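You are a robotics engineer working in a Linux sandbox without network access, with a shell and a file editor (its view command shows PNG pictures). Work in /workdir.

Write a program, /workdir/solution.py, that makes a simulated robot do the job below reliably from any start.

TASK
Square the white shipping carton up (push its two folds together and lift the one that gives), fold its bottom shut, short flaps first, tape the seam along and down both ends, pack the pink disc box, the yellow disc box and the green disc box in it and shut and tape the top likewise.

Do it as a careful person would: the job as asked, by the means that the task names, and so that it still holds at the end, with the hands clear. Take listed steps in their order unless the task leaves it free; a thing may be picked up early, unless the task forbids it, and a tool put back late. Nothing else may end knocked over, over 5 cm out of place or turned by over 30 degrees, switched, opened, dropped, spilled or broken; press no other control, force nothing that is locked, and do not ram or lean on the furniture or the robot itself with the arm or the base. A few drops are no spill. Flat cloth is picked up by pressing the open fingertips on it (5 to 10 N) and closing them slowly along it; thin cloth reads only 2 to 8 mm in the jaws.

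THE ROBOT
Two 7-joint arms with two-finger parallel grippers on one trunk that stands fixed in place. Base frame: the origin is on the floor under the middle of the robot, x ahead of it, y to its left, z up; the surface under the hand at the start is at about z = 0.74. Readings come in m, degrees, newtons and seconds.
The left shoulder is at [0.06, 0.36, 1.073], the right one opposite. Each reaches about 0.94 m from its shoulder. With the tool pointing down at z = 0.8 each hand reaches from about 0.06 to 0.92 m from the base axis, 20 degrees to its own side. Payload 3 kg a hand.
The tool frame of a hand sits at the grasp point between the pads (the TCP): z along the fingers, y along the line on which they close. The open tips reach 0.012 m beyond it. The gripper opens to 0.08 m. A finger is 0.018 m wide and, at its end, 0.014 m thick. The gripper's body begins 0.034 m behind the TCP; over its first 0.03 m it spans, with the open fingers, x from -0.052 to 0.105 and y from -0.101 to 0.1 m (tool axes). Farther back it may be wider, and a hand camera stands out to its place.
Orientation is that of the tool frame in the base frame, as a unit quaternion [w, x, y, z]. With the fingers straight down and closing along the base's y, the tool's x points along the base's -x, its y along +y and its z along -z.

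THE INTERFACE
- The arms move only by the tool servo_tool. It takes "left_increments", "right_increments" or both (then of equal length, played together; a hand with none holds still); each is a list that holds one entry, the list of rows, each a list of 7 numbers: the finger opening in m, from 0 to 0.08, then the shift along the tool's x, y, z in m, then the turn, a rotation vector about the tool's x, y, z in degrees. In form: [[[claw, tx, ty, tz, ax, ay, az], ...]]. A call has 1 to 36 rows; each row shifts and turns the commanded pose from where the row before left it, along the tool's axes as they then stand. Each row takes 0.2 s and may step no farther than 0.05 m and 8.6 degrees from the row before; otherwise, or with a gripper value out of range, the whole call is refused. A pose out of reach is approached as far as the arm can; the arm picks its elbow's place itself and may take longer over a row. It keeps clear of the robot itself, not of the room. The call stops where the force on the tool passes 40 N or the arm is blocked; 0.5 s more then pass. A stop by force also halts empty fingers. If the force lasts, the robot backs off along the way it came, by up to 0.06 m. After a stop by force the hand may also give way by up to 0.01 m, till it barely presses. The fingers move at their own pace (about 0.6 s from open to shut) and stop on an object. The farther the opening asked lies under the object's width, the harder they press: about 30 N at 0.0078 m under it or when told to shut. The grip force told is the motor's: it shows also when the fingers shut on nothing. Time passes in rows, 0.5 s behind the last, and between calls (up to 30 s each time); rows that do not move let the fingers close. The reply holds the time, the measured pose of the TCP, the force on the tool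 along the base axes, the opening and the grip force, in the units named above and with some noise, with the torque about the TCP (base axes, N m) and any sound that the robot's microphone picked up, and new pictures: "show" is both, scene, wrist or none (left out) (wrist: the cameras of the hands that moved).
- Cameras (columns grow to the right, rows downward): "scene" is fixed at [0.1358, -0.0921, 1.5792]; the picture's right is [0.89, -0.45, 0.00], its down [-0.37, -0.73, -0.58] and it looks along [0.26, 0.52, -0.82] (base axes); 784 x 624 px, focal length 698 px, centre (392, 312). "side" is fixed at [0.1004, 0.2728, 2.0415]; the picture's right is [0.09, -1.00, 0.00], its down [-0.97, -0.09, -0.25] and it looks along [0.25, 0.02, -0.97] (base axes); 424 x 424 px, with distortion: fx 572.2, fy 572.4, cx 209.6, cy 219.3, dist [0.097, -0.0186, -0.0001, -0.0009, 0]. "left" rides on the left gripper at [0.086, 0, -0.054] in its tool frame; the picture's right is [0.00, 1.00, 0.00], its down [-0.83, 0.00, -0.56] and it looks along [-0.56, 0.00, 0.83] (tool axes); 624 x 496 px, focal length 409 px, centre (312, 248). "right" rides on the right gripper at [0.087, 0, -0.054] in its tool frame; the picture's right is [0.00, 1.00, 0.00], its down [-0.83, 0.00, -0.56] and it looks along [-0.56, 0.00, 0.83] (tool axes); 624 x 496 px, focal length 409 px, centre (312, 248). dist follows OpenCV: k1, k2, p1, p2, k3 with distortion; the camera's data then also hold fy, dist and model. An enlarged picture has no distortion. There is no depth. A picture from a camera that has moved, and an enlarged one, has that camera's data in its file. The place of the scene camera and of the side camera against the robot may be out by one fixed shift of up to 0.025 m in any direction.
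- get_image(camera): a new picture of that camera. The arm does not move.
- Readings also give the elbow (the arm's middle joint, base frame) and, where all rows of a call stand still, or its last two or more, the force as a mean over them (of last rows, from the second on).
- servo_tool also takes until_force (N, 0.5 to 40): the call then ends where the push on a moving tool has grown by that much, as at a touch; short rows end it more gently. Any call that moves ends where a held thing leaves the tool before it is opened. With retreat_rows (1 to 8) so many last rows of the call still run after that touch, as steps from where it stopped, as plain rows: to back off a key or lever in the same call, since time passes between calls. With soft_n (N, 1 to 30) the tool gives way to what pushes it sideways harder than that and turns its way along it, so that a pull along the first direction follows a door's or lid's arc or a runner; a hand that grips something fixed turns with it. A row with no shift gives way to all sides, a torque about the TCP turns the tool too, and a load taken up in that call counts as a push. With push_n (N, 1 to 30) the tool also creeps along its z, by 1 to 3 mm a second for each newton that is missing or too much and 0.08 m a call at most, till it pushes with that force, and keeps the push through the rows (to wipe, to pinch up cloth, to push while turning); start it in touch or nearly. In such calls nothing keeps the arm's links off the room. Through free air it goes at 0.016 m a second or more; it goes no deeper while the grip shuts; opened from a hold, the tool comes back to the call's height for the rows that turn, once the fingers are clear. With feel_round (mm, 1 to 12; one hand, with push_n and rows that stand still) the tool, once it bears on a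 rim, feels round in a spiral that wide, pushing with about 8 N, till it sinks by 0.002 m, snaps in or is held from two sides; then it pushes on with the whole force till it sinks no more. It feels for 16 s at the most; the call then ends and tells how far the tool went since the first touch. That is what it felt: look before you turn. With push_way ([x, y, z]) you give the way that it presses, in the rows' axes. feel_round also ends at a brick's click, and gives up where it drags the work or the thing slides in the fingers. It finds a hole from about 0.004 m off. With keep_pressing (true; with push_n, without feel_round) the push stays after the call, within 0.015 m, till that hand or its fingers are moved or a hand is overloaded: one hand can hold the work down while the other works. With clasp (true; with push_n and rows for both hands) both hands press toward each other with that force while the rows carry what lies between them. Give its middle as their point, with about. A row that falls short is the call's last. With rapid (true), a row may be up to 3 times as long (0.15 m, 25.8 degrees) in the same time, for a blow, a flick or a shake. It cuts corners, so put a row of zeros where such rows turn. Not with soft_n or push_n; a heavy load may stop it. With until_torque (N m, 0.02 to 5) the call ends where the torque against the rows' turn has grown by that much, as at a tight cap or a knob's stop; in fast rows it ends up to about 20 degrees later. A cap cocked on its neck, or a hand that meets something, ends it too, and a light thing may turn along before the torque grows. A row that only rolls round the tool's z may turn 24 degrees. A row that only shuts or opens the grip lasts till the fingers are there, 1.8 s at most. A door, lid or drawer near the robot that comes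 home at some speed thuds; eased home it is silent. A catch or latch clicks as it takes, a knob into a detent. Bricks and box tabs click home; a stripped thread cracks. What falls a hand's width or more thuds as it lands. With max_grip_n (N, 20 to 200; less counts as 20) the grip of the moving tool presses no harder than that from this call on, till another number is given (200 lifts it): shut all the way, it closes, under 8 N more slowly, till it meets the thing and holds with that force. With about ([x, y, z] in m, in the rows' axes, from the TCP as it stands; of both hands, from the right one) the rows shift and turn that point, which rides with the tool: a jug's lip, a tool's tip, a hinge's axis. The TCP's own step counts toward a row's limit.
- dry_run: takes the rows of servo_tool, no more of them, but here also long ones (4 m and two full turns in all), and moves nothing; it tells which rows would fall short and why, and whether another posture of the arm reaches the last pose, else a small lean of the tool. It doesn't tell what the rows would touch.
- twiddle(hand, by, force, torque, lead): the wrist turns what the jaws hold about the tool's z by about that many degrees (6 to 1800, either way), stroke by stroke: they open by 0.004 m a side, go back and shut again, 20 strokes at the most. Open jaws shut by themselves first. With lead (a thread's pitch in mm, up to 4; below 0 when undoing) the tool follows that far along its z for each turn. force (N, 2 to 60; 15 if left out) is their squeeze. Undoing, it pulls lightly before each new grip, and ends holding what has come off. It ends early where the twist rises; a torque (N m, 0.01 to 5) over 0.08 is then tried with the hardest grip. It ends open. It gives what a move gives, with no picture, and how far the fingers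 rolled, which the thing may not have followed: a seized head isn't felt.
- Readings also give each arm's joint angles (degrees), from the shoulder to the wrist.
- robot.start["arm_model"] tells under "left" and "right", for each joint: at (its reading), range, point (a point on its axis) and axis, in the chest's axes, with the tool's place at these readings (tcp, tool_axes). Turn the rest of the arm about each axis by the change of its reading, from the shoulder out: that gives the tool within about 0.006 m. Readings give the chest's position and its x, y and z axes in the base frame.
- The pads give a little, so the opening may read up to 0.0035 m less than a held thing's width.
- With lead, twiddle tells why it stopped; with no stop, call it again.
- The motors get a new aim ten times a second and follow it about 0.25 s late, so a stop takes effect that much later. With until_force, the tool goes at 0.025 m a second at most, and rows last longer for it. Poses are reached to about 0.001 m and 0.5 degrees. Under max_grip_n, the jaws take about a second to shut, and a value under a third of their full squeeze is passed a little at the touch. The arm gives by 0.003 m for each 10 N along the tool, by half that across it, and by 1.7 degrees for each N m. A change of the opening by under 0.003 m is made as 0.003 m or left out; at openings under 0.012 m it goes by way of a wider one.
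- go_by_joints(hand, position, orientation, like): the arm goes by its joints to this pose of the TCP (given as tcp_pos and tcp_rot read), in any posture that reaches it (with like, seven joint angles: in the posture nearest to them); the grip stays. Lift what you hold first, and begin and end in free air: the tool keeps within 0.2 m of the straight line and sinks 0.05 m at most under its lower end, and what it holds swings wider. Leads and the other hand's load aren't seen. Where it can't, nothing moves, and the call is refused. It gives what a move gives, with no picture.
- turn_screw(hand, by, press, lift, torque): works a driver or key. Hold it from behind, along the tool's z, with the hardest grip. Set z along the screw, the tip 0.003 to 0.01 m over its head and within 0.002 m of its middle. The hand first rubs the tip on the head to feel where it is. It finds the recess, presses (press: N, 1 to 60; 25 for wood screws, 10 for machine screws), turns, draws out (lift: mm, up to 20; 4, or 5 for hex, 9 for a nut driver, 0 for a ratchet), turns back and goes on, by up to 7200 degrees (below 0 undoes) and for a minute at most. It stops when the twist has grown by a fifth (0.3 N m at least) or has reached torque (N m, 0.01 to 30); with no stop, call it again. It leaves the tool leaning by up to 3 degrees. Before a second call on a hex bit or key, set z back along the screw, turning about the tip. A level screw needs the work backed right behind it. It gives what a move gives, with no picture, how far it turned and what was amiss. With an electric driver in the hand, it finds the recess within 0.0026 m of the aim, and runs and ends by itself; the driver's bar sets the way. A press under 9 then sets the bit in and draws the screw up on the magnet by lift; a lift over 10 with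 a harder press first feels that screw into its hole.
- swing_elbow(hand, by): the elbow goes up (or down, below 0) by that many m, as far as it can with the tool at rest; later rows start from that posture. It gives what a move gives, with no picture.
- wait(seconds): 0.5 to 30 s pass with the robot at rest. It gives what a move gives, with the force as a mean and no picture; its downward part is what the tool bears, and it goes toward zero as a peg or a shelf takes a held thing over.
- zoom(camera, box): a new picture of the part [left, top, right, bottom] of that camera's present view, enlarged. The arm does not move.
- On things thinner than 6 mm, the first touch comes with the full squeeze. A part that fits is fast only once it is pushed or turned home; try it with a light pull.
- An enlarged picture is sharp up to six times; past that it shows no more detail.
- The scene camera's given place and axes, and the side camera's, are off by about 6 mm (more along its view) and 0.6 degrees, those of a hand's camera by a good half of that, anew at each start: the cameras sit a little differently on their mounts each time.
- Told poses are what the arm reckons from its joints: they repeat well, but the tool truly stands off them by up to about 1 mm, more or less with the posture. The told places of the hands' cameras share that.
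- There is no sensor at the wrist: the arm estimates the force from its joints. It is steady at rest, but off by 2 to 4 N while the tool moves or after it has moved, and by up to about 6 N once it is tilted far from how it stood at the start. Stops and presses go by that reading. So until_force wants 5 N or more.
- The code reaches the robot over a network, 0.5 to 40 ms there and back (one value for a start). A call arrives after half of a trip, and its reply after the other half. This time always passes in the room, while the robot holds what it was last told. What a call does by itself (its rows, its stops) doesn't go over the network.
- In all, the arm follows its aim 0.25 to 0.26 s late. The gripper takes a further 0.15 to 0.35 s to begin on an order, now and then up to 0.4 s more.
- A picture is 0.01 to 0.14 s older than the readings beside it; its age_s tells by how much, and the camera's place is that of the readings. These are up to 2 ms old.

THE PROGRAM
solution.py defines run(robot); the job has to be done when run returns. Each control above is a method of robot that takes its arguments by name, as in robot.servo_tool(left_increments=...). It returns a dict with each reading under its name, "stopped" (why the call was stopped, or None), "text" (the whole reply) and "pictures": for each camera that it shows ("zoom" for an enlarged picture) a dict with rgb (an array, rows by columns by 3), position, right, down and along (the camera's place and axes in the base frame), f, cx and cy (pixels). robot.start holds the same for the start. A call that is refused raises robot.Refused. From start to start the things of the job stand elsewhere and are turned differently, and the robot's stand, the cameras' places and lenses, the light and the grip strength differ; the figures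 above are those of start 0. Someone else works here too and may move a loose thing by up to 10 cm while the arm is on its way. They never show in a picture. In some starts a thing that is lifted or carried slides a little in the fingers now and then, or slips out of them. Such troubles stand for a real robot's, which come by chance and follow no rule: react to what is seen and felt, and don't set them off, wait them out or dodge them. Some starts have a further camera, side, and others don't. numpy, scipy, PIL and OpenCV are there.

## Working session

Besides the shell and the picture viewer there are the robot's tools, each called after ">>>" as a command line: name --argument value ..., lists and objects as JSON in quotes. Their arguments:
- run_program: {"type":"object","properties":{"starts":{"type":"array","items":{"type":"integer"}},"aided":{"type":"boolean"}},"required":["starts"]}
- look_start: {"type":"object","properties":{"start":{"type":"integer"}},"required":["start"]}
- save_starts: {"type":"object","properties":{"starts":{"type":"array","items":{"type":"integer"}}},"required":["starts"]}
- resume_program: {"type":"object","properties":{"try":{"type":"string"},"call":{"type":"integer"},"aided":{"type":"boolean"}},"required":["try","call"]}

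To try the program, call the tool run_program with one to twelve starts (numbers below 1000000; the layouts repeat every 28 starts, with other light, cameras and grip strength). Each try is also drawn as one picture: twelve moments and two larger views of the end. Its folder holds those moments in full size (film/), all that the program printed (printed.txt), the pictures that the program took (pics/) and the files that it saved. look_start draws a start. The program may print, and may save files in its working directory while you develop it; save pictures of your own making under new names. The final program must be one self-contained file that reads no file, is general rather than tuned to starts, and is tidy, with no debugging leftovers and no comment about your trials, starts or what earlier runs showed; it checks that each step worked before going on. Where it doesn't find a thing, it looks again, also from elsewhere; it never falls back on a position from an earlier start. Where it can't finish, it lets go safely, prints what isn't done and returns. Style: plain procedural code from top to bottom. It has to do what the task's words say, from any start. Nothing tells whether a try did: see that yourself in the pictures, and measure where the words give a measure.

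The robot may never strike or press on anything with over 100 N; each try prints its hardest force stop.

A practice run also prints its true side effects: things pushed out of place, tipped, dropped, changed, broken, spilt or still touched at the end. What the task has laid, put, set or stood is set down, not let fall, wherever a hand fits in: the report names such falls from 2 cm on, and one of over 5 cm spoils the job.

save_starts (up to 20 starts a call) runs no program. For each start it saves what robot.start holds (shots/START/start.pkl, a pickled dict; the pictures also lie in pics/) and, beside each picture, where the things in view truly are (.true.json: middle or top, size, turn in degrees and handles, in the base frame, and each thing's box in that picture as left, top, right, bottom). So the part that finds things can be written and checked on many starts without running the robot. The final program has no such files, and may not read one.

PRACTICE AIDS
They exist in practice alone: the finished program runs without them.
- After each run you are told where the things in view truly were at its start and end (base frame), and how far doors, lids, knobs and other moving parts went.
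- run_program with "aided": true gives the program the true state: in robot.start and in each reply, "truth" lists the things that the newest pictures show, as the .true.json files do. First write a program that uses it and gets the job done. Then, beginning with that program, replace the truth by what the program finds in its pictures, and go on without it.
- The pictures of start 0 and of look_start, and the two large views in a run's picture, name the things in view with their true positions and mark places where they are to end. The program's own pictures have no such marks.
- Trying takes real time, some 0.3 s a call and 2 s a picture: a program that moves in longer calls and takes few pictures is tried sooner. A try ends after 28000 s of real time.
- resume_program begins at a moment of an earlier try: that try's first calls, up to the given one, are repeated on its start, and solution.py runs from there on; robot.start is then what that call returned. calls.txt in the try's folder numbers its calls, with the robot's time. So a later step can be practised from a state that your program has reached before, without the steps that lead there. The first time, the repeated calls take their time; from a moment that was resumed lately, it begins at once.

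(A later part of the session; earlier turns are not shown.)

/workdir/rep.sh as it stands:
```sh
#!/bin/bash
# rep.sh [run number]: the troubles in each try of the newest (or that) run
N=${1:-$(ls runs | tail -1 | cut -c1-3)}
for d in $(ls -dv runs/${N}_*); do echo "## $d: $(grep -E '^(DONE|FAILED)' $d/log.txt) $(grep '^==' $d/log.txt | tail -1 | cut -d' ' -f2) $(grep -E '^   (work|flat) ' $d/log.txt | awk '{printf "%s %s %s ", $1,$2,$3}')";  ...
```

>>> run_program --starts '[62,70,66,67,68,69,71,72,73,74,78,109]' --aided true

```text
start 62: the program ran to its end; ended at 1092 s after 437 calls; force stops 0; side effects: none; picture: runs/104_start62/film.png
truly, at the start (base frame, m): white shipping carton middle [0.515, 0.25, 0.741], turned -8.0 degrees; disc box middle [0.685, 0.446, 0.778], turned -130.0 degrees; white shipping carton inside top [0.509, 0.206, 0.813], turned -8.0 degrees; disc box middle [0.575, 0.428, 0.778], turned -130.0 degrees; disc box middle [0.475, 0.501, 0.778], turned -166.0 degrees; white shipping carton left top flap middle [0.497, 0.336, 0.747], turned to 0.0 degrees (shut 90.0, open 0.0); white shipping carton front top flap middle [0.527, 0.335, 0.742], turned to 0.0 degrees (shut 90.0, open 0.0); white shipping carton left wall middle [0.485, 0.255, 0.747], turned to 2.0 degrees (shut 90.0, open 0.0); white shipping carton left bottom flap middle [0.473, 0.174, 0.747], turned to 0.0 degrees (shut 90.0, open 0.0); white shipping carton front bottom flap middle [0.503, 0.166, 0.741], turned to 0.0 degrees (shut 90.0, open 0.0); white shipping carton back top flap middle [0.666, 0.315, 0.75], turned to 0.0 degrees (shut 90.0, open 0.0); white shipping carton back bottom flap middle [0.641, 0.146, 0.75], turned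 to 0.0 degrees (shut 90.0, open 0.0); red tape gun middle [0.626, -0.116, 0.769], turned 23.0 degrees; white shipping carton right top flap middle [0.695, 0.307, 0.744], turned to -0.0 degrees (shut 90.0, open 0.0); white shipping carton back wall middle [0.653, 0.23, 0.75], turned to 178.0 degrees (shut 90.0, open 0.0)
truly, at the end (base frame, m): white shipping carton middle [0.535, 0.163, 0.791], turned 0.0 degrees; disc box middle [0.583, 0.117, 0.784], turned 0.0 degrees; disc box middle [0.585, 0.062, 0.784], turned 0.0 degrees; disc box middle [0.489, 0.12, 0.784], turned -1.0 degrees; white shipping carton back top flap middle [0.536, 0.055, 0.841], turned to 90.1 degrees (shut 90.0, open 0.0); white shipping carton left top flap middle [0.469, 0.091, 0.838], turned to 90.0 degrees (shut 90.0, open 0.0); white shipping carton front top flap middle [0.535, 0.127, 0.841], turned to 90.3 degrees (shut 90.0, open 0.0); white shipping carton back wall middle [0.536, 0.02, 0.791], turned to 90.2 degrees (shut 90.0, open 0.0); white shipping carton left wall middle [0.434, 0.09, 0.791], turned to 89.8 degrees (shut 90.0, open 0.0)
truly, parts that move: white shipping carton left top flap turns from 90 (shut) to 0 (open) degrees: 0 at the start, 0 to 101.8 on the way, 90 at the end; white shipping carton front top flap turns from 90 (shut) to 0 (open) degrees: 0 at the start, -108.2 to 90.3 on the way, 90.3 at the end; white shipping carton left wall turns from 90 (shut) to 0 (open) degrees: 2 at the start, 2 to 131.7 on the way, 89.8 at the end; white shipping carton left bottom flap turns from 90 (shut) to 0 (open) degrees: 0 at the start, 0 to 113.6 on the way, 89.7 at the end; white shipping carton front bottom flap turns from 90 (shut) to 0 (open) degrees: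 0 at the start, -1.5 to 90.3 on the way, 90 at the end; white shipping carton back top flap turns from 90 (shut) to 0 (open) degrees: 0 at the start, -108.7 to 90.3 on the way, 90.1 at the end; white shipping carton back bottom flap turns from 90 (shut) to 0 (open) degrees: 0 at the start, -1.7 to 90.3 on the way, 90 at the end; white shipping carton right top flap turns from 90 (shut) to 0 (open) degrees: -0 at the start, -0 to 99.8 on the way, 90 at the end

start 70: the program ran to its end; ended at 1073 s after 425 calls; force stops 0; side effects: none; picture: runs/104_start70/film.png
truly, at the start (base frame, m): white shipping carton middle [0.554, 0.197, 0.741], turned -64.0 degrees; disc box middle [0.476, 0.435, 0.778], turned -168.0 degrees; white shipping carton inside top [0.514, 0.177, 0.813], turned -64.0 degrees; disc box middle [0.597, 0.514, 0.778], turned -165.0 degrees; disc box middle [0.699, 0.489, 0.778], turned 118.0 degrees; white shipping carton back bottom flap middle [0.539, 0.034, 0.75], turned to 0.0 degrees (shut 90.0, open 0.0); white shipping carton front bottom flap middle [0.477, 0.159, 0.741], turned to 0.0 degrees (shut 90.0, open 0.0); white shipping carton right bottom flap middle [0.555, 0.008, 0.744], turned to -0.0 degrees (shut 90.0, open 0.0); white shipping carton left bottom flap middle [0.467, 0.188, 0.747], turned to 0.0 degrees (shut 90.0, open 0.0); white shipping carton back wall middle [0.616, 0.072, 0.75], turned to 178.0 degrees (shut 90.0, open 0.0); white shipping carton right wall middle [0.629, 0.044, 0.744], turned to 2.0 degrees (shut 90.0, open 0.0); white shipping carton left wall middle [0.541, 0.224, 0.747], turned to 2.0 degrees (shut 90.0, open 0.0); red tape gun middle [0.615, -0.102, 0.769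], turned -2.0 degrees; white shipping carton back top flap middle [0.692, 0.109, 0.75], turned to 0.0 degrees (shut 90.0, open 0.0); white shipping carton right top flap middle [0.702, 0.081, 0.744], turned to -0.0 degrees (shut 90.0, open 0.0); white shipping carton front top flap middle [0.63, 0.235, 0.741], turned to 0.0 degrees (shut 90.0, open 0.0)
truly, at the end (base frame, m): white shipping carton middle [0.571, 0.187, 0.791], turned -4.0 degrees; disc box middle [0.612, 0.14, 0.784], turned -4.0 degrees; white shipping carton inside top [0.565, 0.116, 0.747], turned -4.0 degrees; disc box middle [0.608, 0.082, 0.784], turned -5.0 degrees; disc box middle [0.519, 0.145, 0.784], turned 176.0 degrees; white shipping carton left top flap middle [0.499, 0.121, 0.838], turned to 90.0 degrees (shut 90.0, open 0.0); white shipping carton back top flap middle [0.563, 0.079, 0.841], turned to 90.1 degrees (shut 90.0, open 0.0); white shipping carton front top flap middle [0.568, 0.151, 0.841], turned to 90.3 degrees (shut 90.0, open 0.0); white shipping carton left wall middle [0.464, 0.123, 0.791], turned to 89.8 degrees (shut 90.0, open 0.0); white shipping carton back wall middle [0.56, 0.044, 0.791], turned to 90.2 degrees (shut 90.0, open 0.0); white shipping carton right top flap middle [0.631, 0.11, 0.838], turned to 90.0 degrees (shut 90.0, open 0.0)
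truly, parts that move: white shipping carton back bottom flap turns from 90 (shut) to 0 (open) degrees: 0 at the start, -1.7 to 90.4 on the way, 90 at the end; white shipping carton front bottom flap turns from 90 (shut) to 0 (open) degrees: 0 at the start, -1.5 to 90.3 on the way, 90 at the end; white shipping carton right bottom flap turns from 90 (shut) to 0 (open) degrees: -0 at the start, -0 to 108.6 on the way, 89.7 at the end; white shipping carton left bottom flap turns from 90 (shut) to 0 (open) degrees: 0 at the start, 0 to 107.9 on the way, 89.7 at the end; white shipping carton back wall turns from 90 (shut) to 0 (open) degrees: 178 at the start, 49 to 178 on the way, 90.2 at the end; white shipping carton right wall turns from 90 (shut) to 0 (open) degrees: 2 at the start, 2 to 131 on the way, 89.8 at the end; white shipping carton left wall turns from 90 (shut) to 0 (open) degrees: 2 at the start, 2 to 131 on the way, 89.8 at the end; white shipping carton back top flap turns from 90 (shut) to 0 (open) degrees: 0 at the start, -107.2 to 90.3 on the way, 90.1 at the end

start 66: the program ran to its end; ended at 1253 s after 526 calls; force stops 0; side effects: none; picture: runs/104_start66/film.png
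truly, at the start (base frame, m): disc box middle [0.528, 0.45, 0.778], turned -24.0 degrees; white shipping carton inside top [0.686, 0.177, 0.813], turned -108.0 degrees; disc box middle [0.52, 0.248, 0.778], turned -56.0 degrees; disc box middle [0.635, 0.448, 0.778], turned -62.0 degrees; white shipping carton back bottom flap middle [0.605, 0.056, 0.75], turned to 0.0 degrees (shut 90.0, open 0.0); white shipping carton right bottom flap middle [0.599, 0.026, 0.744], turned to -0.0 degrees (shut 90.0, open 0.0); red tape gun middle [0.616, -0.161, 0.769], turned 17.0 degrees; white shipping carton back wall middle [0.686, 0.03, 0.75], turned to 178.0 degrees (shut 90.0, open 0.0); white shipping carton right wall middle [0.677, 0.001, 0.744], turned to 2.0 degrees (shut 90.0, open 0.0); white shipping carton right top flap middle [0.755, -0.023, 0.744], turned to -0.0 degrees (shut 90.0, open 0.0); white shipping carton back top flap middle [0.768, 0.004, 0.75], turned to 0.0 degrees (shut 90.0, open 0.0); white shipping carton front bottom flap middle [0.647, 0.189, 0.741], turned to 0.0 degrees (shut 90.0, open 0.0); white shipping carton left bottom flap middle [0.659, 0.217, 0.747], turned to 0.0 degrees (shut 90.0, open 0.0); white shipping carton left wall middle [0.738, 0.192, 0.747], turned to 2.0 degrees (shut 90.0, open 0.0)
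truly, at the end (base frame, m): white shipping carton middle [0.589, 0.164, 0.791], turned 1.0 degrees; disc box middle [0.639, 0.122, 0.784], turned 1.0 degrees; white shipping carton inside top [0.591, 0.092, 0.747], turned 1.0 degrees; disc box middle [0.642, 0.068, 0.784], turned 2.0 degrees; disc box middle [0.543, 0.12, 0.784], turned 1.0 degrees; white shipping carton back top flap middle [0.592, 0.056, 0.841], turned to 90.1 degrees (shut 90.0, open 0.0); white shipping carton left top flap middle [0.525, 0.091, 0.838], turned to 90.0 degrees (shut 90.0, open 0.0); white shipping carton front top flap middle [0.59, 0.128, 0.841], turned to 90.3 degrees (shut 90.0, open 0.0); white shipping carton back wall middle [0.593, 0.021, 0.791], turned to 90.2 degrees (shut 90.0, open 0.0); white shipping carton right top flap middle [0.657, 0.094, 0.838], turned to 90.0 degrees (shut 90.0, open 0.0); white shipping carton left wall middle [0.489, 0.09, 0.791], turned to 89.8 degrees (shut 90.0, open 0.0)
truly, parts that move: white shipping carton back bottom flap turns from 90 (shut) to 0 (open) degrees: 0 at the start, -1.8 to 90.3 on the way, 90 at the end; white shipping carton right bottom flap turns from 90 (shut) to 0 (open) degrees: -0 at the start, -0 to 106.6 on the way, 89.7 at the end; white shipping carton back wall turns from 90 (shut) to 0 (open) degrees: 178 at the start, 49.8 to 178 on the way, 90.2 at the end; white shipping carton right wall turns from 90 (shut) to 0 (open) degrees: 2 at the start, 2 to 130.2 on the way, 89.8 at the end; white shipping carton right top flap turns from 90 (shut) to 0 (open) degrees: -0 at the start, -0 to 101.8 on the way, 90 at the end; white shipping carton back top flap turns from 90 (shut) to 0 (open) degrees: 0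 at the start, -106.2 to 90.3 on the way, 90.1 at the end; white shipping carton front bottom flap turns from 90 (shut) to 0 (open) degrees: 0 at the start, -1.5 to 90.3 on the way, 90 at the end; white shipping carton left bottom flap turns from 90 (shut) to 0 (open) degrees: 0 at the start, 0 to 109 on the way, 89.7 at the end

start 67: the program ran to its end; ended at 1118 s after 446 calls; force stops 0; side effects: none; picture: runs/104_start67/film.png
truly, at the start (base frame, m): white shipping carton middle [0.627, 0.196, 0.741], turned -129.0 degrees; disc box middle [0.403, 0.439, 0.778], turned 133.0 degrees; white shipping carton inside top [0.593, 0.224, 0.813], turned -129.0 degrees; disc box middle [0.47, 0.312, 0.778], turned 47.0 degrees; disc box middle [0.679, 0.365, 0.778], turned 43.0 degrees; white shipping carton right bottom flap middle [0.457, 0.114, 0.744], turned to -0.0 degrees (shut 90.0, open 0.0); white shipping carton back bottom flap middle [0.473, 0.14, 0.75], turned to 0.0 degrees (shut 90.0, open 0.0); white shipping carton right wall middle [0.521, 0.063, 0.744], turned to 2.0 degrees (shut 90.0, open 0.0); white shipping carton back wall middle [0.54, 0.087, 0.75], turned to 178.0 degrees (shut 90.0, open 0.0); white shipping carton right top flap middle [0.586, 0.012, 0.744], turned to -0.0 degrees (shut 90.0, open 0.0); white shipping carton back top flap middle [0.607, 0.033, 0.75], turned to 0.0 degrees (shut 90.0, open 0.0); red tape gun middle [0.523, -0.144, 0.769], turned 17.0 degrees; white shipping carton left bottom flap middle [0.582, 0.271, 0.747], turned to 0.0 degrees (shut 90.0, open 0.0); white shipping carton front bottom flap middle [0.561, 0.249, 0.741], turned to 0.0 degrees (shut 90.0, open 0.0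); white shipping carton left wall middle [0.646, 0.22, 0.747], turned to 2.0 degrees (shut 90.0, open 0.0); white shipping carton front top flap middle [0.694, 0.143, 0.741], turned to 0.0 degrees (shut 90.0, open 0.0)
truly, at the end (base frame, m): white shipping carton middle [0.545, 0.186, 0.791], turned 0.0 degrees; disc box middle [0.593, 0.14, 0.784], turned -1.0 degrees; white shipping carton inside top [0.545, 0.114, 0.747], turned 0.0 degrees; disc box middle [0.596, 0.088, 0.784], turned -179.0 degrees; disc box middle [0.496, 0.139, 0.784], turned -180.0 degrees; white shipping carton back top flap middle [0.545, 0.078, 0.841], turned to 90.1 degrees (shut 90.0, open 0.0); white shipping carton left top flap middle [0.479, 0.114, 0.838], turned to 90.0 degrees (shut 90.0, open 0.0); white shipping carton front top flap middle [0.545, 0.15, 0.841], turned to 90.3 degrees (shut 90.0, open 0.0); white shipping carton back wall middle [0.545, 0.042, 0.791], turned to 90.2 degrees (shut 90.0, open 0.0); white shipping carton right top flap middle [0.611, 0.114, 0.838], turned to 90.0 degrees (shut 90.0, open 0.0)
truly, parts that move: white shipping carton right bottom flap turns from 90 (shut) to 0 (open) degrees: -0 at the start, -0 to 106.8 on the way, 89.7 at the end; white shipping carton back bottom flap turns from 90 (shut) to 0 (open) degrees: 0 at the start, -1.8 to 90.4 on the way, 90 at the end; white shipping carton right wall turns from 90 (shut) to 0 (open) degrees: 2 at the start, 2 to 131.2 on the way, 89.8 at the end; white shipping carton back wall turns from 90 (shut) to 0 (open) degrees: 178 at the start, 48.8 to 178 on the way, 90.2 at the end; white shipping carton right top flap turns from 90 (shut) to 0 (open) degrees: -0 at the start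, -0 to 101.3 on the way, 90 at the end; white shipping carton back top flap turns from 90 (shut) to 0 (open) degrees: 0 at the start, -106.2 to 90.3 on the way, 90.1 at the end; white shipping carton left bottom flap turns from 90 (shut) to 0 (open) degrees: 0 at the start, 0 to 107.7 on the way, 89.7 at the end; white shipping carton front bottom flap turns from 90 (shut) to 0 (open) degrees: 0 at the start, -1.5 to 90.3 on the way, 90 at the end

start 68: the program ran to its end; ended at 1080 s after 429 calls; force stops 0; side effects: none; picture: runs/104_start68/film.png
truly, at the start (base frame, m): white shipping carton middle [0.705, 0.19, 0.741], turned -87.0 degrees; disc box middle [0.534, 0.45, 0.778], turned 178.0 degrees; white shipping carton inside top [0.66, 0.188, 0.813], turned -87.0 degrees; disc box middle [0.732, 0.378, 0.778], turned -105.0 degrees; disc box middle [0.643, 0.363, 0.778], turned -45.0 degrees; white shipping carton back bottom flap middle [0.628, 0.046, 0.75], turned to 0.0 degrees (shut 90.0, open 0.0); white shipping carton right bottom flap middle [0.633, 0.016, 0.744], turned to -0.0 degrees (shut 90.0, open 0.0); white shipping carton front bottom flap middle [0.62, 0.185, 0.741], turned to 0.0 degrees (shut 90.0, open 0.0); red tape gun middle [0.63, -0.136, 0.769], turned 5.0 degrees; white shipping carton left bottom flap middle [0.621, 0.216, 0.747], turned to 0.0 degrees (shut 90.0, open 0.0); white shipping carton back wall middle [0.713, 0.051, 0.75], turned to 178.0 degrees (shut 90.0, open 0.0); white shipping carton right wall middle [0.715, 0.02, 0.744], turned to 2.0 degrees (shut 90.0, open 0.0); white shipping carton left wall middle [0.703, 0.22, 0.747], turned to 2.0 degrees (shut 90.0, open 0.0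); white shipping carton back top flap middle [0.798, 0.056, 0.75], turned to 0.0 degrees (shut 90.0, open 0.0); white shipping carton right top flap middle [0.797, 0.026, 0.744], turned to -0.0 degrees (shut 90.0, open 0.0); white shipping carton front top flap middle [0.79, 0.195, 0.741], turned to 0.0 degrees (shut 90.0, open 0.0)
truly, at the end (base frame, m): white shipping carton middle [0.549, 0.163, 0.791], turned 0.0 degrees; disc box middle [0.596, 0.121, 0.784], turned -179.0 degrees; white shipping carton inside top [0.549, 0.092, 0.747], turned 0.0 degrees; disc box middle [0.598, 0.064, 0.784], turned 0.0 degrees; disc box middle [0.503, 0.119, 0.784], turned -179.0 degrees; white shipping carton back top flap middle [0.55, 0.056, 0.841], turned to 90.1 degrees (shut 90.0, open 0.0); white shipping carton left top flap middle [0.483, 0.091, 0.838], turned to 90.0 degrees (shut 90.0, open 0.0); white shipping carton front top flap middle [0.549, 0.128, 0.841], turned to 90.3 degrees (shut 90.0, open 0.0); white shipping carton back wall middle [0.55, 0.02, 0.791], turned to 90.2 degrees (shut 90.0, open 0.0); white shipping carton right top flap middle [0.616, 0.092, 0.838], turned to 90.0 degrees (shut 90.0, open 0.0); white shipping carton left wall middle [0.448, 0.091, 0.791], turned to 89.8 degrees (shut 90.0, open 0.0)
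truly, parts that move: white shipping carton back bottom flap turns from 90 (shut) to 0 (open) degrees: 0 at the start, -1.7 to 90.3 on the way, 90 at the end; white shipping carton right bottom flap turns from 90 (shut) to 0 (open) degrees: -0 at the start, -0 to 106.7 on the way, 89.7 at the end; white shipping carton front bottom flap turns from 90 (shut) to 0 (open) degrees: 0 at the start, -1.5 to 90.3 on the way, 90 at the end; white shipping carton left bottom flap turns from 90 (shut) to 0 (open) degrees: 0 at the start, 0 to 110.4 on the way, 89.7 at the end; white shipping carton back wall turns from 90 (shut) to 0 (open) degrees: 178 at the start, 48.6 to 178 on the way, 90.2 at the end; white shipping carton right wall turns from 90 (shut) to 0 (open) degrees: 2 at the start, 2 to 131.4 on the way, 89.8 at the end; white shipping carton left wall turns from 90 (shut) to 0 (open) degrees: 2 at the start, 2 to 131.4 on the way, 89.8 at the end; white shipping carton back top flap turns from 90 (shut) to 0 (open) degrees: 0 at the start, -106.2 to 90.3 on the way, 90.1 at the end

start 69: the program ran to its end; ended at 1049 s after 422 calls; force stops 0; side effects: none; picture: runs/104_start69/film.png
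truly, at the start (base frame, m): white shipping carton middle [0.517, 0.187, 0.741], turned -95.0 degrees; disc box middle [0.561, 0.36, 0.778], turned 152.0 degrees; white shipping carton inside top [0.472, 0.191, 0.813], turned -95.0 degrees; disc box middle [0.51, 0.474, 0.778], turned 35.0 degrees; disc box middle [0.72, 0.268, 0.778], turned -90.0 degrees; white shipping carton back top flap middle [0.59, 0.04, 0.75], turned to 0.0 degrees (shut 90.0, open 0.0); white shipping carton back wall middle [0.505, 0.047, 0.75], turned to 178.0 degrees (shut 90.0, open 0.0); white shipping carton back bottom flap middle [0.42, 0.055, 0.75], turned to 0.0 degrees (shut 90.0, open 0.0); white shipping carton front top flap middle [0.602, 0.18, 0.741], turned to 0.0 degrees (shut 90.0, open 0.0); red tape gun middle [0.566, -0.214, 0.769], turned -8.0 degrees; white shipping carton left top flap middle [0.601, 0.21, 0.747], turned to 0.0 degrees (shut 90.0, open 0.0); white shipping carton left wall middle [0.519, 0.217, 0.747], turned to 2.0 degrees (shut 90.0, open 0.0); white shipping carton front bottom flap middle [0.432, 0.194, 0.741], turned to 0.0 degrees (shut 90.0, open 0.0); white shipping carton left bottom flap middle [0.438, 0.224, 0.747], turned to 0.0 degrees (shut 90.0, open 0.0); leaflet middle [0.905, 0.131, 0.873], turned -94.0 degrees
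truly, at the end (base frame, m): white shipping carton middle [0.519, 0.139, 0.791], turned 2.0 degrees; disc box middle [0.57, 0.095, 0.784], turned -178.0 degrees; white shipping carton inside top [0.522, 0.067, 0.747], turned 2.0 degrees; disc box middle [0.571, 0.04, 0.784], turned 3.0 degrees; disc box middle [0.476, 0.092, 0.784], turned -178.0 degrees; white shipping carton back top flap middle [0.523, 0.031, 0.841], turned to 90.1 degrees (shut 90.0, open 0.0); white shipping carton left top flap middle [0.456, 0.065, 0.838], turned to 90.0 degrees (shut 90.0, open 0.0); white shipping carton front top flap middle [0.521, 0.103, 0.841], turned to 90.3 degrees (shut 90.0, open 0.0); white shipping carton right top flap middle [0.588, 0.069, 0.838], turned to 90.0 degrees (shut 90.0, open 0.0); white shipping carton back wall middle [0.525, -0.004, 0.791], turned to 90.2 degrees (shut 90.0, open 0.0); white shipping carton left wall middle [0.421, 0.063, 0.791], turned to 89.8 degrees (shut 90.0, open 0.0)
truly, parts that move: white shipping carton back top flap turns from 90 (shut) to 0 (open) degrees: 0 at the start, -106.7 to 90.3 on the way, 90.1 at the end; white shipping carton back wall turns from 90 (shut) to 0 (open) degrees: 178 at the start, 48.6 to 178 on the way, 90.2 at the end; white shipping carton back bottom flap turns from 90 (shut) to 0 (open) degrees: 0 at the start, -1.7 to 90.3 on the way, 90 at the end; white shipping carton front top flap turns from 90 (shut) to 0 (open) degrees: 0 at the start, -107.8 to 90.3 on the way, 90.3 at the end; white shipping carton left top flap turns from 90 (shut) to 0 (open) degrees: 0 at the start, 0 to 99.8 on the way, 90 at the end; white shipping carton left wall turns from 90 (shut) to 0 (open) degrees: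 2 at the start, 2 to 131.4 on the way, 89.8 at the end; white shipping carton front bottom flap turns from 90 (shut) to 0 (open) degrees: 0 at the start, -1.5 to 90.3 on the way, 90 at the end; white shipping carton left bottom flap turns from 90 (shut) to 0 (open) degrees: 0 at the start, 0 to 111.1 on the way, 89.7 at the end

start 71: the program ran to its end; ended at 1234 s after 496 calls; force stops 0; side effects: none; picture: runs/104_start71/film.png
truly, at the start (base frame, m): white shipping carton middle [0.616, 0.177, 0.741], turned -89.0 degrees; disc box middle [0.369, 0.404, 0.778], turned -144.0 degrees; white shipping carton inside top [0.571, 0.176, 0.813], turned -89.0 degrees; disc box middle [0.529, 0.37, 0.778], turned -178.0 degrees; disc box middle [0.673, 0.362, 0.778], turned 105.0 degrees; white shipping carton back bottom flap middle [0.533, 0.035, 0.75], turned to 0.0 degrees (shut 90.0, open 0.0); white shipping carton left bottom flap middle [0.533, 0.205, 0.747], turned to 0.0 degrees (shut 90.0, open 0.0); white shipping carton right bottom flap middle [0.537, 0.005, 0.744], turned to -0.0 degrees (shut 90.0, open 0.0); white shipping carton front bottom flap middle [0.53, 0.175, 0.741], turned to 0.0 degrees (shut 90.0, open 0.0); white shipping carton back wall middle [0.618, 0.037, 0.75], turned to 178.0 degrees (shut 90.0, open 0.0); white shipping carton right wall middle [0.619, 0.007, 0.744], turned to 2.0 degrees (shut 90.0, open 0.0); white shipping carton left wall middle [0.615, 0.207, 0.747], turned to 2.0 degrees (shut 90.0, open 0.0); red tape gun middle [0.561, -0.201, 0.769], turned 11.0 degrees
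truly, at the end (base frame, m): white shipping carton middle [0.544, 0.148, 0.791], turned 2.0 degrees; white shipping carton inside top [0.547, 0.076, 0.747], turned 2.0 degrees; disc box middle [0.593, 0.047, 0.784], turned 2.0 degrees; disc box middle [0.503, 0.097, 0.784], turned 5.0 degrees; white shipping carton left top flap middle [0.481, 0.074, 0.838], turned to 90.0 degrees (shut 90.0, open 0.0); white shipping carton back top flap middle [0.549, 0.04, 0.841], turned to 90.1 degrees (shut 90.0, open 0.0); white shipping carton front top flap middle [0.545, 0.112, 0.841], turned to 90.3 degrees (shut 90.0, open 0.0); white shipping carton back wall middle [0.55, 0.005, 0.791], turned to 90.3 degrees (shut 90.0, open 0.0); white shipping carton left wall middle [0.446, 0.072, 0.791], turned to 89.7 degrees (shut 90.0, open 0.0); white shipping carton right top flap middle [0.613, 0.079, 0.838], turned to 90.0 degrees (shut 90.0, open 0.0)
truly, parts that move: white shipping carton back bottom flap turns from 90 (shut) to 0 (open) degrees: 0 at the start, -1.5 to 90.3 on the way, 90 at the end; white shipping carton left bottom flap turns from 90 (shut) to 0 (open) degrees: 0 at the start, 0 to 109 on the way, 89.7 at the end; white shipping carton right bottom flap turns from 90 (shut) to 0 (open) degrees: -0 at the start, -0 to 105 on the way, 89.7 at the end; white shipping carton front bottom flap turns from 90 (shut) to 0 (open) degrees: 0 at the start, -1.5 to 90.3 on the way, 90 at the end; white shipping carton back wall turns from 90 (shut) to 0 (open) degrees: 178 at the start, 48.3 to 178 on the way, 90.3 at the end; white shipping carton right wall turns from 90 (shut) to 0 (open) degrees: 2 at the start, 2 to 131.7 on the way, 89.7 at the end; white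 shipping carton left wall turns from 90 (shut) to 0 (open) degrees: 2 at the start, 2 to 131.7 on the way, 89.7 at the end; white shipping carton back top flap turns from 90 (shut) to 0 (open) degrees: 0 at the start, -106.5 to 90.4 on the way, 90.1 at the end

start 72: the program ran to its end; ended at 1075 s after 435 calls; force stops 0; side effects: none; picture: runs/104_start72/film.png
truly, at the start (base frame, m): white shipping carton middle [0.614, 0.145, 0.741], turned -89.0 degrees; disc box middle [0.677, 0.457, 0.778], turned -19.0 degrees; white shipping carton inside top [0.569, 0.144, 0.813], turned -89.0 degrees; disc box middle [0.486, 0.396, 0.778], turned 99.0 degrees; disc box middle [0.634, 0.346, 0.778], turned 15.0 degrees; white shipping carton back bottom flap middle [0.53, 0.004, 0.75], turned to 0.0 degrees (shut 90.0, open 0.0); white shipping carton right bottom flap middle [0.534, -0.026, 0.744], turned to -0.0 degrees (shut 90.0, open 0.0); white shipping carton front bottom flap middle [0.528, 0.144, 0.741], turned to 0.0 degrees (shut 90.0, open 0.0); white shipping carton left bottom flap middle [0.531, 0.174, 0.747], turned to 0.0 degrees (shut 90.0, open 0.0); white shipping carton back wall middle [0.616, 0.005, 0.75], turned to 178.0 degrees (shut 90.0, open 0.0); white shipping carton right wall middle [0.616, -0.025, 0.744], turned to 2.0 degrees (shut 90.0, open 0.0); white shipping carton left wall middle [0.613, 0.175, 0.747], turned to 2.0 degrees (shut 90.0, open 0.0); white shipping carton back top flap middle [0.701, 0.006, 0.75], turned to 0.0 degrees (shut 90.0, open 0.0); white shipping carton right top flap middle [0.698, -0.024, 0.744], turned to -0.0 degrees (shut 90.0, open 0.0); white shipping carton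 front top flap middle [0.699, 0.146, 0.741], turned to 0.0 degrees (shut 90.0, open 0.0); white shipping carton left top flap middle [0.695, 0.176, 0.747], turned to 0.0 degrees (shut 90.0, open 0.0)
truly, at the end (base frame, m): white shipping carton middle [0.544, 0.153, 0.791], turned 1.0 degrees; disc box middle [0.592, 0.108, 0.784], turned -178.0 degrees; white shipping carton inside top [0.546, 0.082, 0.747], turned 1.0 degrees; disc box middle [0.593, 0.056, 0.784], turned -178.0 degrees; disc box middle [0.5, 0.105, 0.784], turned 2.0 degrees; white shipping carton back top flap middle [0.547, 0.046, 0.841], turned to 90.1 degrees (shut 90.0, open 0.0); white shipping carton left top flap middle [0.48, 0.08, 0.838], turned to 90.0 degrees (shut 90.0, open 0.0); white shipping carton front top flap middle [0.545, 0.118, 0.841], turned to 90.3 degrees (shut 90.0, open 0.0); white shipping carton right top flap middle [0.612, 0.083, 0.838], turned to 90.0 degrees (shut 90.0, open 0.0); white shipping carton back wall middle [0.548, 0.01, 0.791], turned to 90.2 degrees (shut 90.0, open 0.0); white shipping carton left wall middle [0.444, 0.079, 0.791], turned to 89.8 degrees (shut 90.0, open 0.0)
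truly, parts that move: white shipping carton back bottom flap turns from 90 (shut) to 0 (open) degrees: 0 at the start, -1.8 to 90.3 on the way, 90 at the end; white shipping carton right bottom flap turns from 90 (shut) to 0 (open) degrees: -0 at the start, -0 to 106.7 on the way, 89.7 at the end; white shipping carton front bottom flap turns from 90 (shut) to 0 (open) degrees: 0 at the start, -1.5 to 90.3 on the way, 90 at the end; white shipping carton left bottom flap turns from 90 (shut) to 0 (open) degrees: 0 at the start, 0 to 110 on the way, 89.7 at the end; white shipping carton back wall turns from 90 (shut) to 0 (open) degrees: 178 at the start, 48.1 to 178 on the way, 90.2 at the end; white shipping carton right wall turns from 90 (shut) to 0 (open) degrees: 2 at the start, 2 to 131.9 on the way, 89.8 at the end; white shipping carton left wall turns from 90 (shut) to 0 (open) degrees: 2 at the start, 2 to 131.9 on the way, 89.8 at the end; white shipping carton back top flap turns from 90 (shut) to 0 (open) degrees: 0 at the start, -106.7 to 90.3 on the way, 90.1 at the end

start 73: the program ran to its end; ended at 1141 s after 455 calls; force stops 0; side effects: none; picture: runs/104_start73/film.png
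truly, at the start (base frame, m): white shipping carton middle [0.549, 0.255, 0.741], turned -78.0 degrees; disc box middle [0.474, 0.536, 0.778], turned 153.0 degrees; white shipping carton inside top [0.505, 0.246, 0.813], turned -78.0 degrees; disc box middle [0.683, 0.506, 0.778], turned 26.0 degrees; disc box middle [0.577, 0.438, 0.778], turned 83.0 degrees; white shipping carton right wall middle [0.583, 0.089, 0.744], turned to 2.0 degrees (shut 90.0, open 0.0); white shipping carton back wall middle [0.577, 0.118, 0.75], turned to 178.0 degrees (shut 90.0, open 0.0); white shipping carton right top flap middle [0.664, 0.106, 0.744], turned to -0.0 degrees (shut 90.0, open 0.0); white shipping carton back top flap middle [0.661, 0.136, 0.75], turned to 0.0 degrees (shut 90.0, open 0.0); white shipping carton right bottom flap middle [0.503, 0.072, 0.744], turned to -0.0 degrees (shut 90.0, open 0.0); red tape gun middle [0.572, -0.142, 0.769], turned -6.0 degrees; white shipping carton back bottom flap middle [0.494, 0.101, 0.75], turned to 0.0 degrees (shut 90.0, open 0.0); leaflet middle [0.919, 0.125, 0.873], turned -77.0 degrees; white shipping carton front top flap middle [0.632, 0.273, 0.741], turned to 0.0 degrees (shut 90.0, open 0.0); white shipping carton front bottom flap middle [0.465, 0.238, 0.741], turned to 0.0 degrees (shut 90.0, open 0.0); white shipping carton left wall middle [0.542, 0.285, 0.747], turned to 2.0 degrees (shut 90.0, open 0.0)
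truly, at the end (base frame, m): white shipping carton middle [0.526, 0.189, 0.791], turned 6.0 degrees; disc box middle [0.577, 0.148, 0.784], turned 7.0 degrees; white shipping carton inside top [0.534, 0.118, 0.747], turned 6.0 degrees; disc box middle [0.583, 0.095, 0.784], turned 7.0 degrees; disc box middle [0.485, 0.138, 0.784], turned 6.0 degrees; white shipping carton back top flap middle [0.539, 0.082, 0.841], turned to 90.1 degrees (shut 90.0, open 0.0); white shipping carton left top flap middle [0.469, 0.11, 0.838], turned to 90.0 degrees (shut 90.0, open 0.0); white shipping carton front top flap middle [0.53, 0.154, 0.841], turned to 90.3 degrees (shut 90.0, open 0.0); white shipping carton right top flap middle [0.6, 0.125, 0.838], turned to 90.0 degrees (shut 90.0, open 0.0); white shipping carton back wall middle [0.543, 0.047, 0.791], turned to 90.2 degrees (shut 90.0, open 0.0); white shipping carton left wall middle [0.433, 0.106, 0.791], turned to 89.8 degrees (shut 90.0, open 0.0)
truly, parts that move: white shipping carton right wall turns from 90 (shut) to 0 (open) degrees: 2 at the start, 2 to 131.5 on the way, 89.8 at the end; white shipping carton back wall turns from 90 (shut) to 0 (open) degrees: 178 at the start, 48.5 to 178 on the way, 90.2 at the end; white shipping carton right top flap turns from 90 (shut) to 0 (open) degrees: -0 at the start, -0 to 101.8 on the way, 90 at the end; white shipping carton back top flap turns from 90 (shut) to 0 (open) degrees: 0 at the start, -106.4 to 90.4 on the way, 90.1 at the end; white shipping carton right bottom flap turns from 90 (shut) to 0 (open) degrees: -0 at the start, -0 to 108 on the way, 89.7 at the end; white shipping carton back bottom flap turns from 90 (shut) to 0 (open) degrees: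 0 at the start, -1.8 to 90.4 on the way, 90 at the end; white shipping carton front top flap turns from 90 (shut) to 0 (open) degrees: 0 at the start, -107.2 to 90.3 on the way, 90.3 at the end; white shipping carton front bottom flap turns from 90 (shut) to 0 (open) degrees: 0 at the start, -1.5 to 90.3 on the way, 90 at the end

start 74: the program ran to its end; ended at 1139 s after 472 calls; force stops 0; side effects: none; picture: runs/104_start74/film.png
truly, at the start (base frame, m): white shipping carton middle [0.476, 0.154, 0.741], turned -89.0 degrees; disc box middle [0.497, 0.436, 0.778], turned 177.0 degrees; white shipping carton inside top [0.432, 0.154, 0.813], turned -89.0 degrees; disc box middle [0.681, 0.275, 0.778], turned 54.0 degrees; disc box middle [0.627, 0.382, 0.778], turned 134.0 degrees; white shipping carton back top flap middle [0.563, 0.015, 0.75], turned to 0.0 degrees (shut 90.0, open 0.0); white shipping carton right top flap middle [0.56, -0.015, 0.744], turned to -0.0 degrees (shut 90.0, open 0.0); white shipping carton back wall middle [0.478, 0.014, 0.75], turned to 178.0 degrees (shut 90.0, open 0.0); white shipping carton right wall middle [0.478, -0.016, 0.744], turned to 2.0 degrees (shut 90.0, open 0.0); white shipping carton front top flap middle [0.562, 0.155, 0.741], turned to 0.0 degrees (shut 90.0, open 0.0); white shipping carton left top flap middle [0.558, 0.185, 0.747], turned to 0.0 degrees (shut 90.0, open 0.0); red tape gun middle [0.637, -0.222, 0.769], turned 5.0 degrees; white shipping carton back bottom flap middle [0.392, 0.013, 0.75], turned to 0.0 degrees (shut 90.0, open 0.0); white shipping carton left wall middle [0.476, 0.184, 0.747], turned to 2.0 degrees (shut 90.0, open 0.0); white shipping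 carton right bottom flap middle [0.396, -0.017, 0.744], turned to -0.0 degrees (shut 90.0, open 0.0); leaflet middle [0.896, 0.142, 0.873], turned -87.0 degrees
truly, at the end (base frame, m): white shipping carton middle [0.531, 0.157, 0.791], turned -1.0 degrees; white shipping carton inside top [0.53, 0.086, 0.747], turned -1.0 degrees; disc box middle [0.577, 0.058, 0.784], turned 178.0 degrees; disc box middle [0.48, 0.114, 0.784], turned -1.0 degrees; white shipping carton front top flap middle [0.531, 0.122, 0.841], turned to 90.3 degrees (shut 90.0, open 0.0); white shipping carton left top flap middle [0.464, 0.087, 0.838], turned to 90.0 degrees (shut 90.0, open 0.0); white shipping carton back top flap middle [0.53, 0.05, 0.841], turned to 90.1 degrees (shut 90.0, open 0.0); white shipping carton back wall middle [0.529, 0.014, 0.791], turned to 90.3 degrees (shut 90.0, open 0.0); white shipping carton left wall middle [0.429, 0.088, 0.791], turned to 89.7 degrees (shut 90.0, open 0.0); white shipping carton right top flap middle [0.596, 0.084, 0.838], turned to 90.0 degrees (shut 90.0, open 0.0)
truly, parts that move: white shipping carton back top flap turns from 90 (shut) to 0 (open) degrees: 0 at the start, -108.6 to 90.4 on the way, 90.1 at the end; white shipping carton right top flap turns from 90 (shut) to 0 (open) degrees: -0 at the start, -0 to 100.5 on the way, 90 at the end; white shipping carton back wall turns from 90 (shut) to 0 (open) degrees: 178 at the start, 49.1 to 178 on the way, 90.3 at the end; white shipping carton right wall turns from 90 (shut) to 0 (open) degrees: 2 at the start, 2 to 130.9 on the way, 89.7 at the end; white shipping carton front top flap turns from 90 (shut) to 0 (open) degrees: 0 at the start, -108.8 to 90.3 on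 the way, 90.3 at the end; white shipping carton left top flap turns from 90 (shut) to 0 (open) degrees: 0 at the start, 0 to 101.8 on the way, 90 at the end; white shipping carton back bottom flap turns from 90 (shut) to 0 (open) degrees: 0 at the start, -1.6 to 90.3 on the way, 90 at the end; white shipping carton left wall turns from 90 (shut) to 0 (open) degrees: 2 at the start, 2 to 130.9 on the way, 89.7 at the end

start 78: the program ran to its end; ended at 1052 s after 425 calls; force stops 0; side effects: none; picture: runs/104_start78/film.png
truly, at the start (base frame, m): white shipping carton middle [0.57, 0.19, 0.741], turned -90.0 degrees; disc box middle [0.439, 0.422, 0.778], turned 115.0 degrees; white shipping carton inside top [0.525, 0.19, 0.813], turned -90.0 degrees; disc box middle [0.542, 0.429, 0.778], turned 42.0 degrees; disc box middle [0.754, 0.37, 0.778], turned 150.0 degrees; white shipping carton back bottom flap middle [0.485, 0.05, 0.75], turned to 0.0 degrees (shut 90.0, open 0.0); white shipping carton right bottom flap middle [0.488, 0.02, 0.744], turned to -0.0 degrees (shut 90.0, open 0.0); white shipping carton back wall middle [0.57, 0.05, 0.75], turned to 178.0 degrees (shut 90.0, open 0.0); white shipping carton right wall middle [0.57, 0.02, 0.744], turned to 2.0 degrees (shut 90.0, open 0.0); white shipping carton front bottom flap middle [0.485, 0.19, 0.741], turned to 0.0 degrees (shut 90.0, open 0.0); white shipping carton back top flap middle [0.655, 0.05, 0.75], turned to 0.0 degrees (shut 90.0, open 0.0); white shipping carton left bottom flap middle [0.488, 0.22, 0.747], turned to 0.0 degrees (shut 90.0, open 0.0); white shipping carton right top flap middle [0.652, 0.02, 0.744], turned to -0.0 degrees (shut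 90.0, open 0.0); white shipping carton left wall middle [0.57, 0.22, 0.747], turned to 2.0 degrees (shut 90.0, open 0.0); white shipping carton front top flap middle [0.655, 0.19, 0.741], turned to 0.0 degrees (shut 90.0, open 0.0); red tape gun middle [0.589, -0.186, 0.769], turned 10.0 degrees
truly, at the end (base frame, m): white shipping carton middle [0.539, 0.148, 0.791], turned -1.0 degrees; disc box middle [0.588, 0.104, 0.784], turned 0.0 degrees; white shipping carton inside top [0.538, 0.076, 0.747], turned -1.0 degrees; disc box middle [0.585, 0.049, 0.784], turned 0.0 degrees; disc box middle [0.494, 0.102, 0.784], turned -1.0 degrees; white shipping carton back top flap middle [0.538, 0.04, 0.841], turned to 90.1 degrees (shut 90.0, open 0.0); white shipping carton left top flap middle [0.472, 0.077, 0.838], turned to 90.0 degrees (shut 90.0, open 0.0); white shipping carton front top flap middle [0.538, 0.112, 0.841], turned to 90.3 degrees (shut 90.0, open 0.0); white shipping carton back wall middle [0.537, 0.004, 0.791], turned to 90.3 degrees (shut 90.0, open 0.0); white shipping carton right top flap middle [0.604, 0.075, 0.838], turned to 90.0 degrees (shut 90.0, open 0.0)
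truly, parts that move: white shipping carton back bottom flap turns from 90 (shut) to 0 (open) degrees: 0 at the start, -1.8 to 90.3 on the way, 90 at the end; white shipping carton right bottom flap turns from 90 (shut) to 0 (open) degrees: -0 at the start, -0 to 108.3 on the way, 89.7 at the end; white shipping carton back wall turns from 90 (shut) to 0 (open) degrees: 178 at the start, 48.2 to 178 on the way, 90.3 at the end; white shipping carton right wall turns from 90 (shut) to 0 (open) degrees: 2 at the start, 2 to 131.8 on the way, 89.7 at the end; white shipping carton front bottom flap turns from 90 (shut) to 0 (open) degrees: 0 at the start, -1.5 to 90.3 on the way, 90 at the end; white shipping carton back top flap turns from 90 (shut) to 0 (open) degrees: 0 at the start, -107.3 to 90.3 on the way, 90.1 at the end; white shipping carton left bottom flap turns from 90 (shut) to 0 (open) degrees: 0 at the start, 0 to 107.9 on the way, 89.7 at the end; white shipping carton right top flap turns from 90 (shut) to 0 (open) degrees: -0 at the start, -0 to 101.8 on the way, 90 at the end

start 109: the program ran to its end; ended at 614 s after 269 calls; force stops 3, the hardest at 51 N; side effects: none; picture: runs/104_start109/film.png
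truly, at the start (base frame, m): white shipping carton middle [0.755, -0.305, 0.741], turned -120.0 degrees; disc box middle [0.811, -0.024, 0.778], turned 73.0 degrees; white shipping carton inside top [0.717, -0.282, 0.813], turned -120.0 degrees; disc box middle [0.766, -0.11, 0.778], turned 147.0 degrees; disc box middle [0.906, -0.153, 0.778], turned -31.0 degrees; white shipping carton right bottom flap middle [0.599, -0.411, 0.744], turned to -0.0 degrees (shut 90.0, open 0.0); white shipping carton back bottom flap middle [0.611, -0.383, 0.75], turned to 0.0 degrees (shut 90.0, open 0.0); red tape gun middle [0.435, -0.573, 0.769], turned -38.0 degrees; white shipping carton right wall middle [0.67, -0.452, 0.744], turned to 2.0 degrees (shut 90.0, open 0.0); white shipping carton back wall middle [0.685, -0.426, 0.75], turned to 178.0 degrees (shut 90.0, open 0.0); white shipping carton front bottom flap middle [0.681, -0.262, 0.741], turned to 0.0 degrees (shut 90.0, open 0.0); white shipping carton right top flap middle [0.741, -0.493, 0.744], turned to -0.0 degrees (shut 90.0, open 0.0); white shipping carton back top flap middle [0.759, -0.469, 0.75], turned to 0.0 degrees (shut 90.0, open 0.0); white shipping carton left bottom flap middle [0.7, -0.238, 0.747], turned to 0.0 degrees (shut 90.0, open 0.0); white shipping carton left wall middle [0.77, -0.279, 0.747], turned to 2.0 degrees (shut 90.0, open 0.0); white shipping carton front top flap middle [0.829, -0.348, 0.741], turned to 0.0 degrees (shut 90.0, open 0.0)
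truly, at the end (base frame, m): white shipping carton middle [0.645, -0.224, 0.86], turned 174.0 degrees; disc box middle [0.811, -0.024, 0.778], turned 73.0 degrees; white shipping carton inside top [0.638, -0.295, 0.905], turned 174.0 degrees; disc box middle [0.766, -0.11, 0.778], turned 147.0 degrees; disc box middle [0.867, -0.193, 0.778], turned -31.0 degrees; white shipping carton back bottom flap middle [0.626, -0.337, 0.932], turned to 52.9 degrees (shut 90.0, open 0.0); white shipping carton front bottom flap middle [0.642, -0.252, 0.932], turned to 52.6 degrees (shut 90.0, open 0.0); white shipping carton right bottom flap middle [0.568, -0.289, 0.908], turned to 88.8 degrees (shut 90.0, open 0.0); white shipping carton back wall middle [0.623, -0.365, 0.86], turned to 92.7 degrees (shut 90.0, open 0.0); white shipping carton right wall middle [0.533, -0.283, 0.86], turned to 87.3 degrees (shut 90.0, open 0.0); white shipping carton left bottom flap middle [0.7, -0.3, 0.908], turned to 88.8 degrees (shut 90.0, open 0.0); white shipping carton left wall middle [0.735, -0.306, 0.86], turned to 87.3 degrees (shut 90.0, open 0.0)
truly, parts that move: white shipping carton right bottom flap turns from 90 (shut) to 0 (open) degrees: -0 at the start, -0 to 105.9 on the way, 88.8 at the end; white shipping carton back bottom flap turns from 90 (shut) to 0 (open) degrees: 0 at the start, -1.9 to 90.3 on the way, 52.9 at the end; white shipping carton right wall turns from 90 (shut) to 0 (open) degrees: 2 at the start, 2 to 131 on the way, 87.3 at the end; white shipping carton back wall turns from 90 (shut) to 0 (open) degrees: 178 at the start, 49 to 178 on the way, 92.7 at the end; white shipping carton front bottom flap turns from 90 (shut) to 0 (open) degrees: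 0 at the start, -1.5 to 90.3 on the way, 52.6 at the end; white shipping carton right top flap turns from 90 (shut) to 0 (open) degrees: -0 at the start, -0 to 1.2 on the way, 1 at the end; white shipping carton back top flap turns from 90 (shut) to 0 (open) degrees: 0 at the start, -0.3 to 5.5 on the way, 0.8 at the end; white shipping carton left bottom flap turns from 90 (shut) to 0 (open) degrees: 0 at the start, 0 to 109 on the way, 88.8 at the end
```

```bash
cd /workdir; ./rep.sh
```

```text
## runs/104_start62: DONE t=1092 17 work 526,97,0 0.2+0.2 flat 484,154,15 1.6+1.0 
   shift green 476,502,14 476,482,44 askew 30
## runs/104_start66: DONE t=1252 17 work 588,101,0 0.7+0.3 flat 600,164,-25 2.5+1.3 
   shift yellow 519,247,125 479,367,110 askew 0
     !! t=396.4 heard: thud
     !! t=396.4 stopped in row 21 (right hand): the held thing left the tool
SNAG tape the bottom: a move was stopped: stopped in row 21 (right hand): the held thing left the tool
[snag] t=396.4 | L p=510,96,926 e=1,0,6 F=0,0,6 q=-22,13,52,132,-15,41,46 | R p=594,-187,1037 e=0,0,0 F=1,0,-2 g=0.0 q=19,11,-1,107,0,74,2
SNAG It has not worked to tape the bottom.
## runs/104_start67: DONE t=1118 17 work 542,118,0 0.2+0.2 flat 649,223,0 2.6+1.0 
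   shift green 678,364,43 518,444,43 askew 0
   shift yellow 469,311,47 469,331,77 askew 30
## runs/104_start68: DONE t=1080 17 work 553,99,0 0.2+0.1 flat 526,147,10 2.0+0.9 
   shift pink 534,448,178 534,408,178 askew -90
## runs/104_start69: DONE t=1049 17 work 525,82,0 0.3+0.2 flat 486,73,5 0.9+0.9 
   shift yellow 510,473,35 510,473,65 askew 30
## runs/104_start70: DONE t=1073 17 work 556,130,-6 0.3+0.5 flat 550,181,-25 1.2+1.1 
     !! t=178.3 right hand : row 3 (row 3: the arm is stretched; short by 0.021 m and 0.0 degrees)
   shift yellow 598,512,195 598,452,195 askew -90
## runs/104_start71: DONE t=1234 17 work 541,83,0 0.4+0.1 flat 469,89,5 0.7+1.0 
SNAG It has not worked to tape the top.
## runs/104_start72: DONE t=1075 17 work 553,99,0 0.3+0.1 flat 526,57,0 0.1+0.9 
   shift pink 678,456,161 678,456,116 askew -30
## runs/104_start73: DONE t=1141 17 work 538,132,6 0.2+0.3 flat 610,183,20 2.0+1.0 
   shift green 577,437,83 577,457,128 askew 0
   shift pink 473,535,152 473,515,108 askew -44
   shift yellow 683,506,26 683,506,56 askew 30
## runs/104_start74: DONE t=1139 17 work 524,81,0 0.1+0.2 flat 476,85,1 -0.7+1.0 
     !! t=305.4 stopped in row 4 (right hand): the held thing left the tool
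SNAG tape the bottom: a move was stopped: stopped in row 4 (right hand): the held thing left the tool
[snag] t=305.4 | L p=449,75,926 e=0,0,6 F=-1,1,6 q=19,2,17,140,-1,38,43 | R p=610,-241,834 e=0,0,0 F=2,-1,0 g=0.0 q=-5,30,18,115,-10,49,14
SNAG It has not worked to tape the bottom.
   shift pink 497,435,-4 497,415,-4 askew 0
     !! t=765.6 heard: thud
## runs/104_start78: DONE t=1052 17 work 538,82,0 0.3+0.1 flat 565,133,-10 0.5+0.9 
     ?? t=1.5 wall gap 12 q=2,-69,-10,165,-10,84,0 p=272,402,1095
SNAG elbow 2,-69,-10,165,-10,84,0
## runs/104_start109: FAILED tape the bottom 6 work 629,-293,-6 7.4+1.8 flat 639,-350,15 1.0+2.4 
   shift green 906,-151,148 866,-191,148 askew 0
     !! t=300.6 right hand : row 3 (row 3: joint 1 at its end (1 is at the shoulder); short by 0.009
     ?? t=304.6 right drift from 163,-61,-124,28,-33,145,-159 to 95,45,-129,121,38,90,-92 not 38,-32,-40,123,-18,80,-44
     !! t=472.9 heard: thud
     !! t=472.9 stopped in row 12 (right hand): the held thing left the tool
SNAG tape the bottom: a move was stopped: stopped in row 12 (right hand): the held thing left the tool
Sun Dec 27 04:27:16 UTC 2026
```

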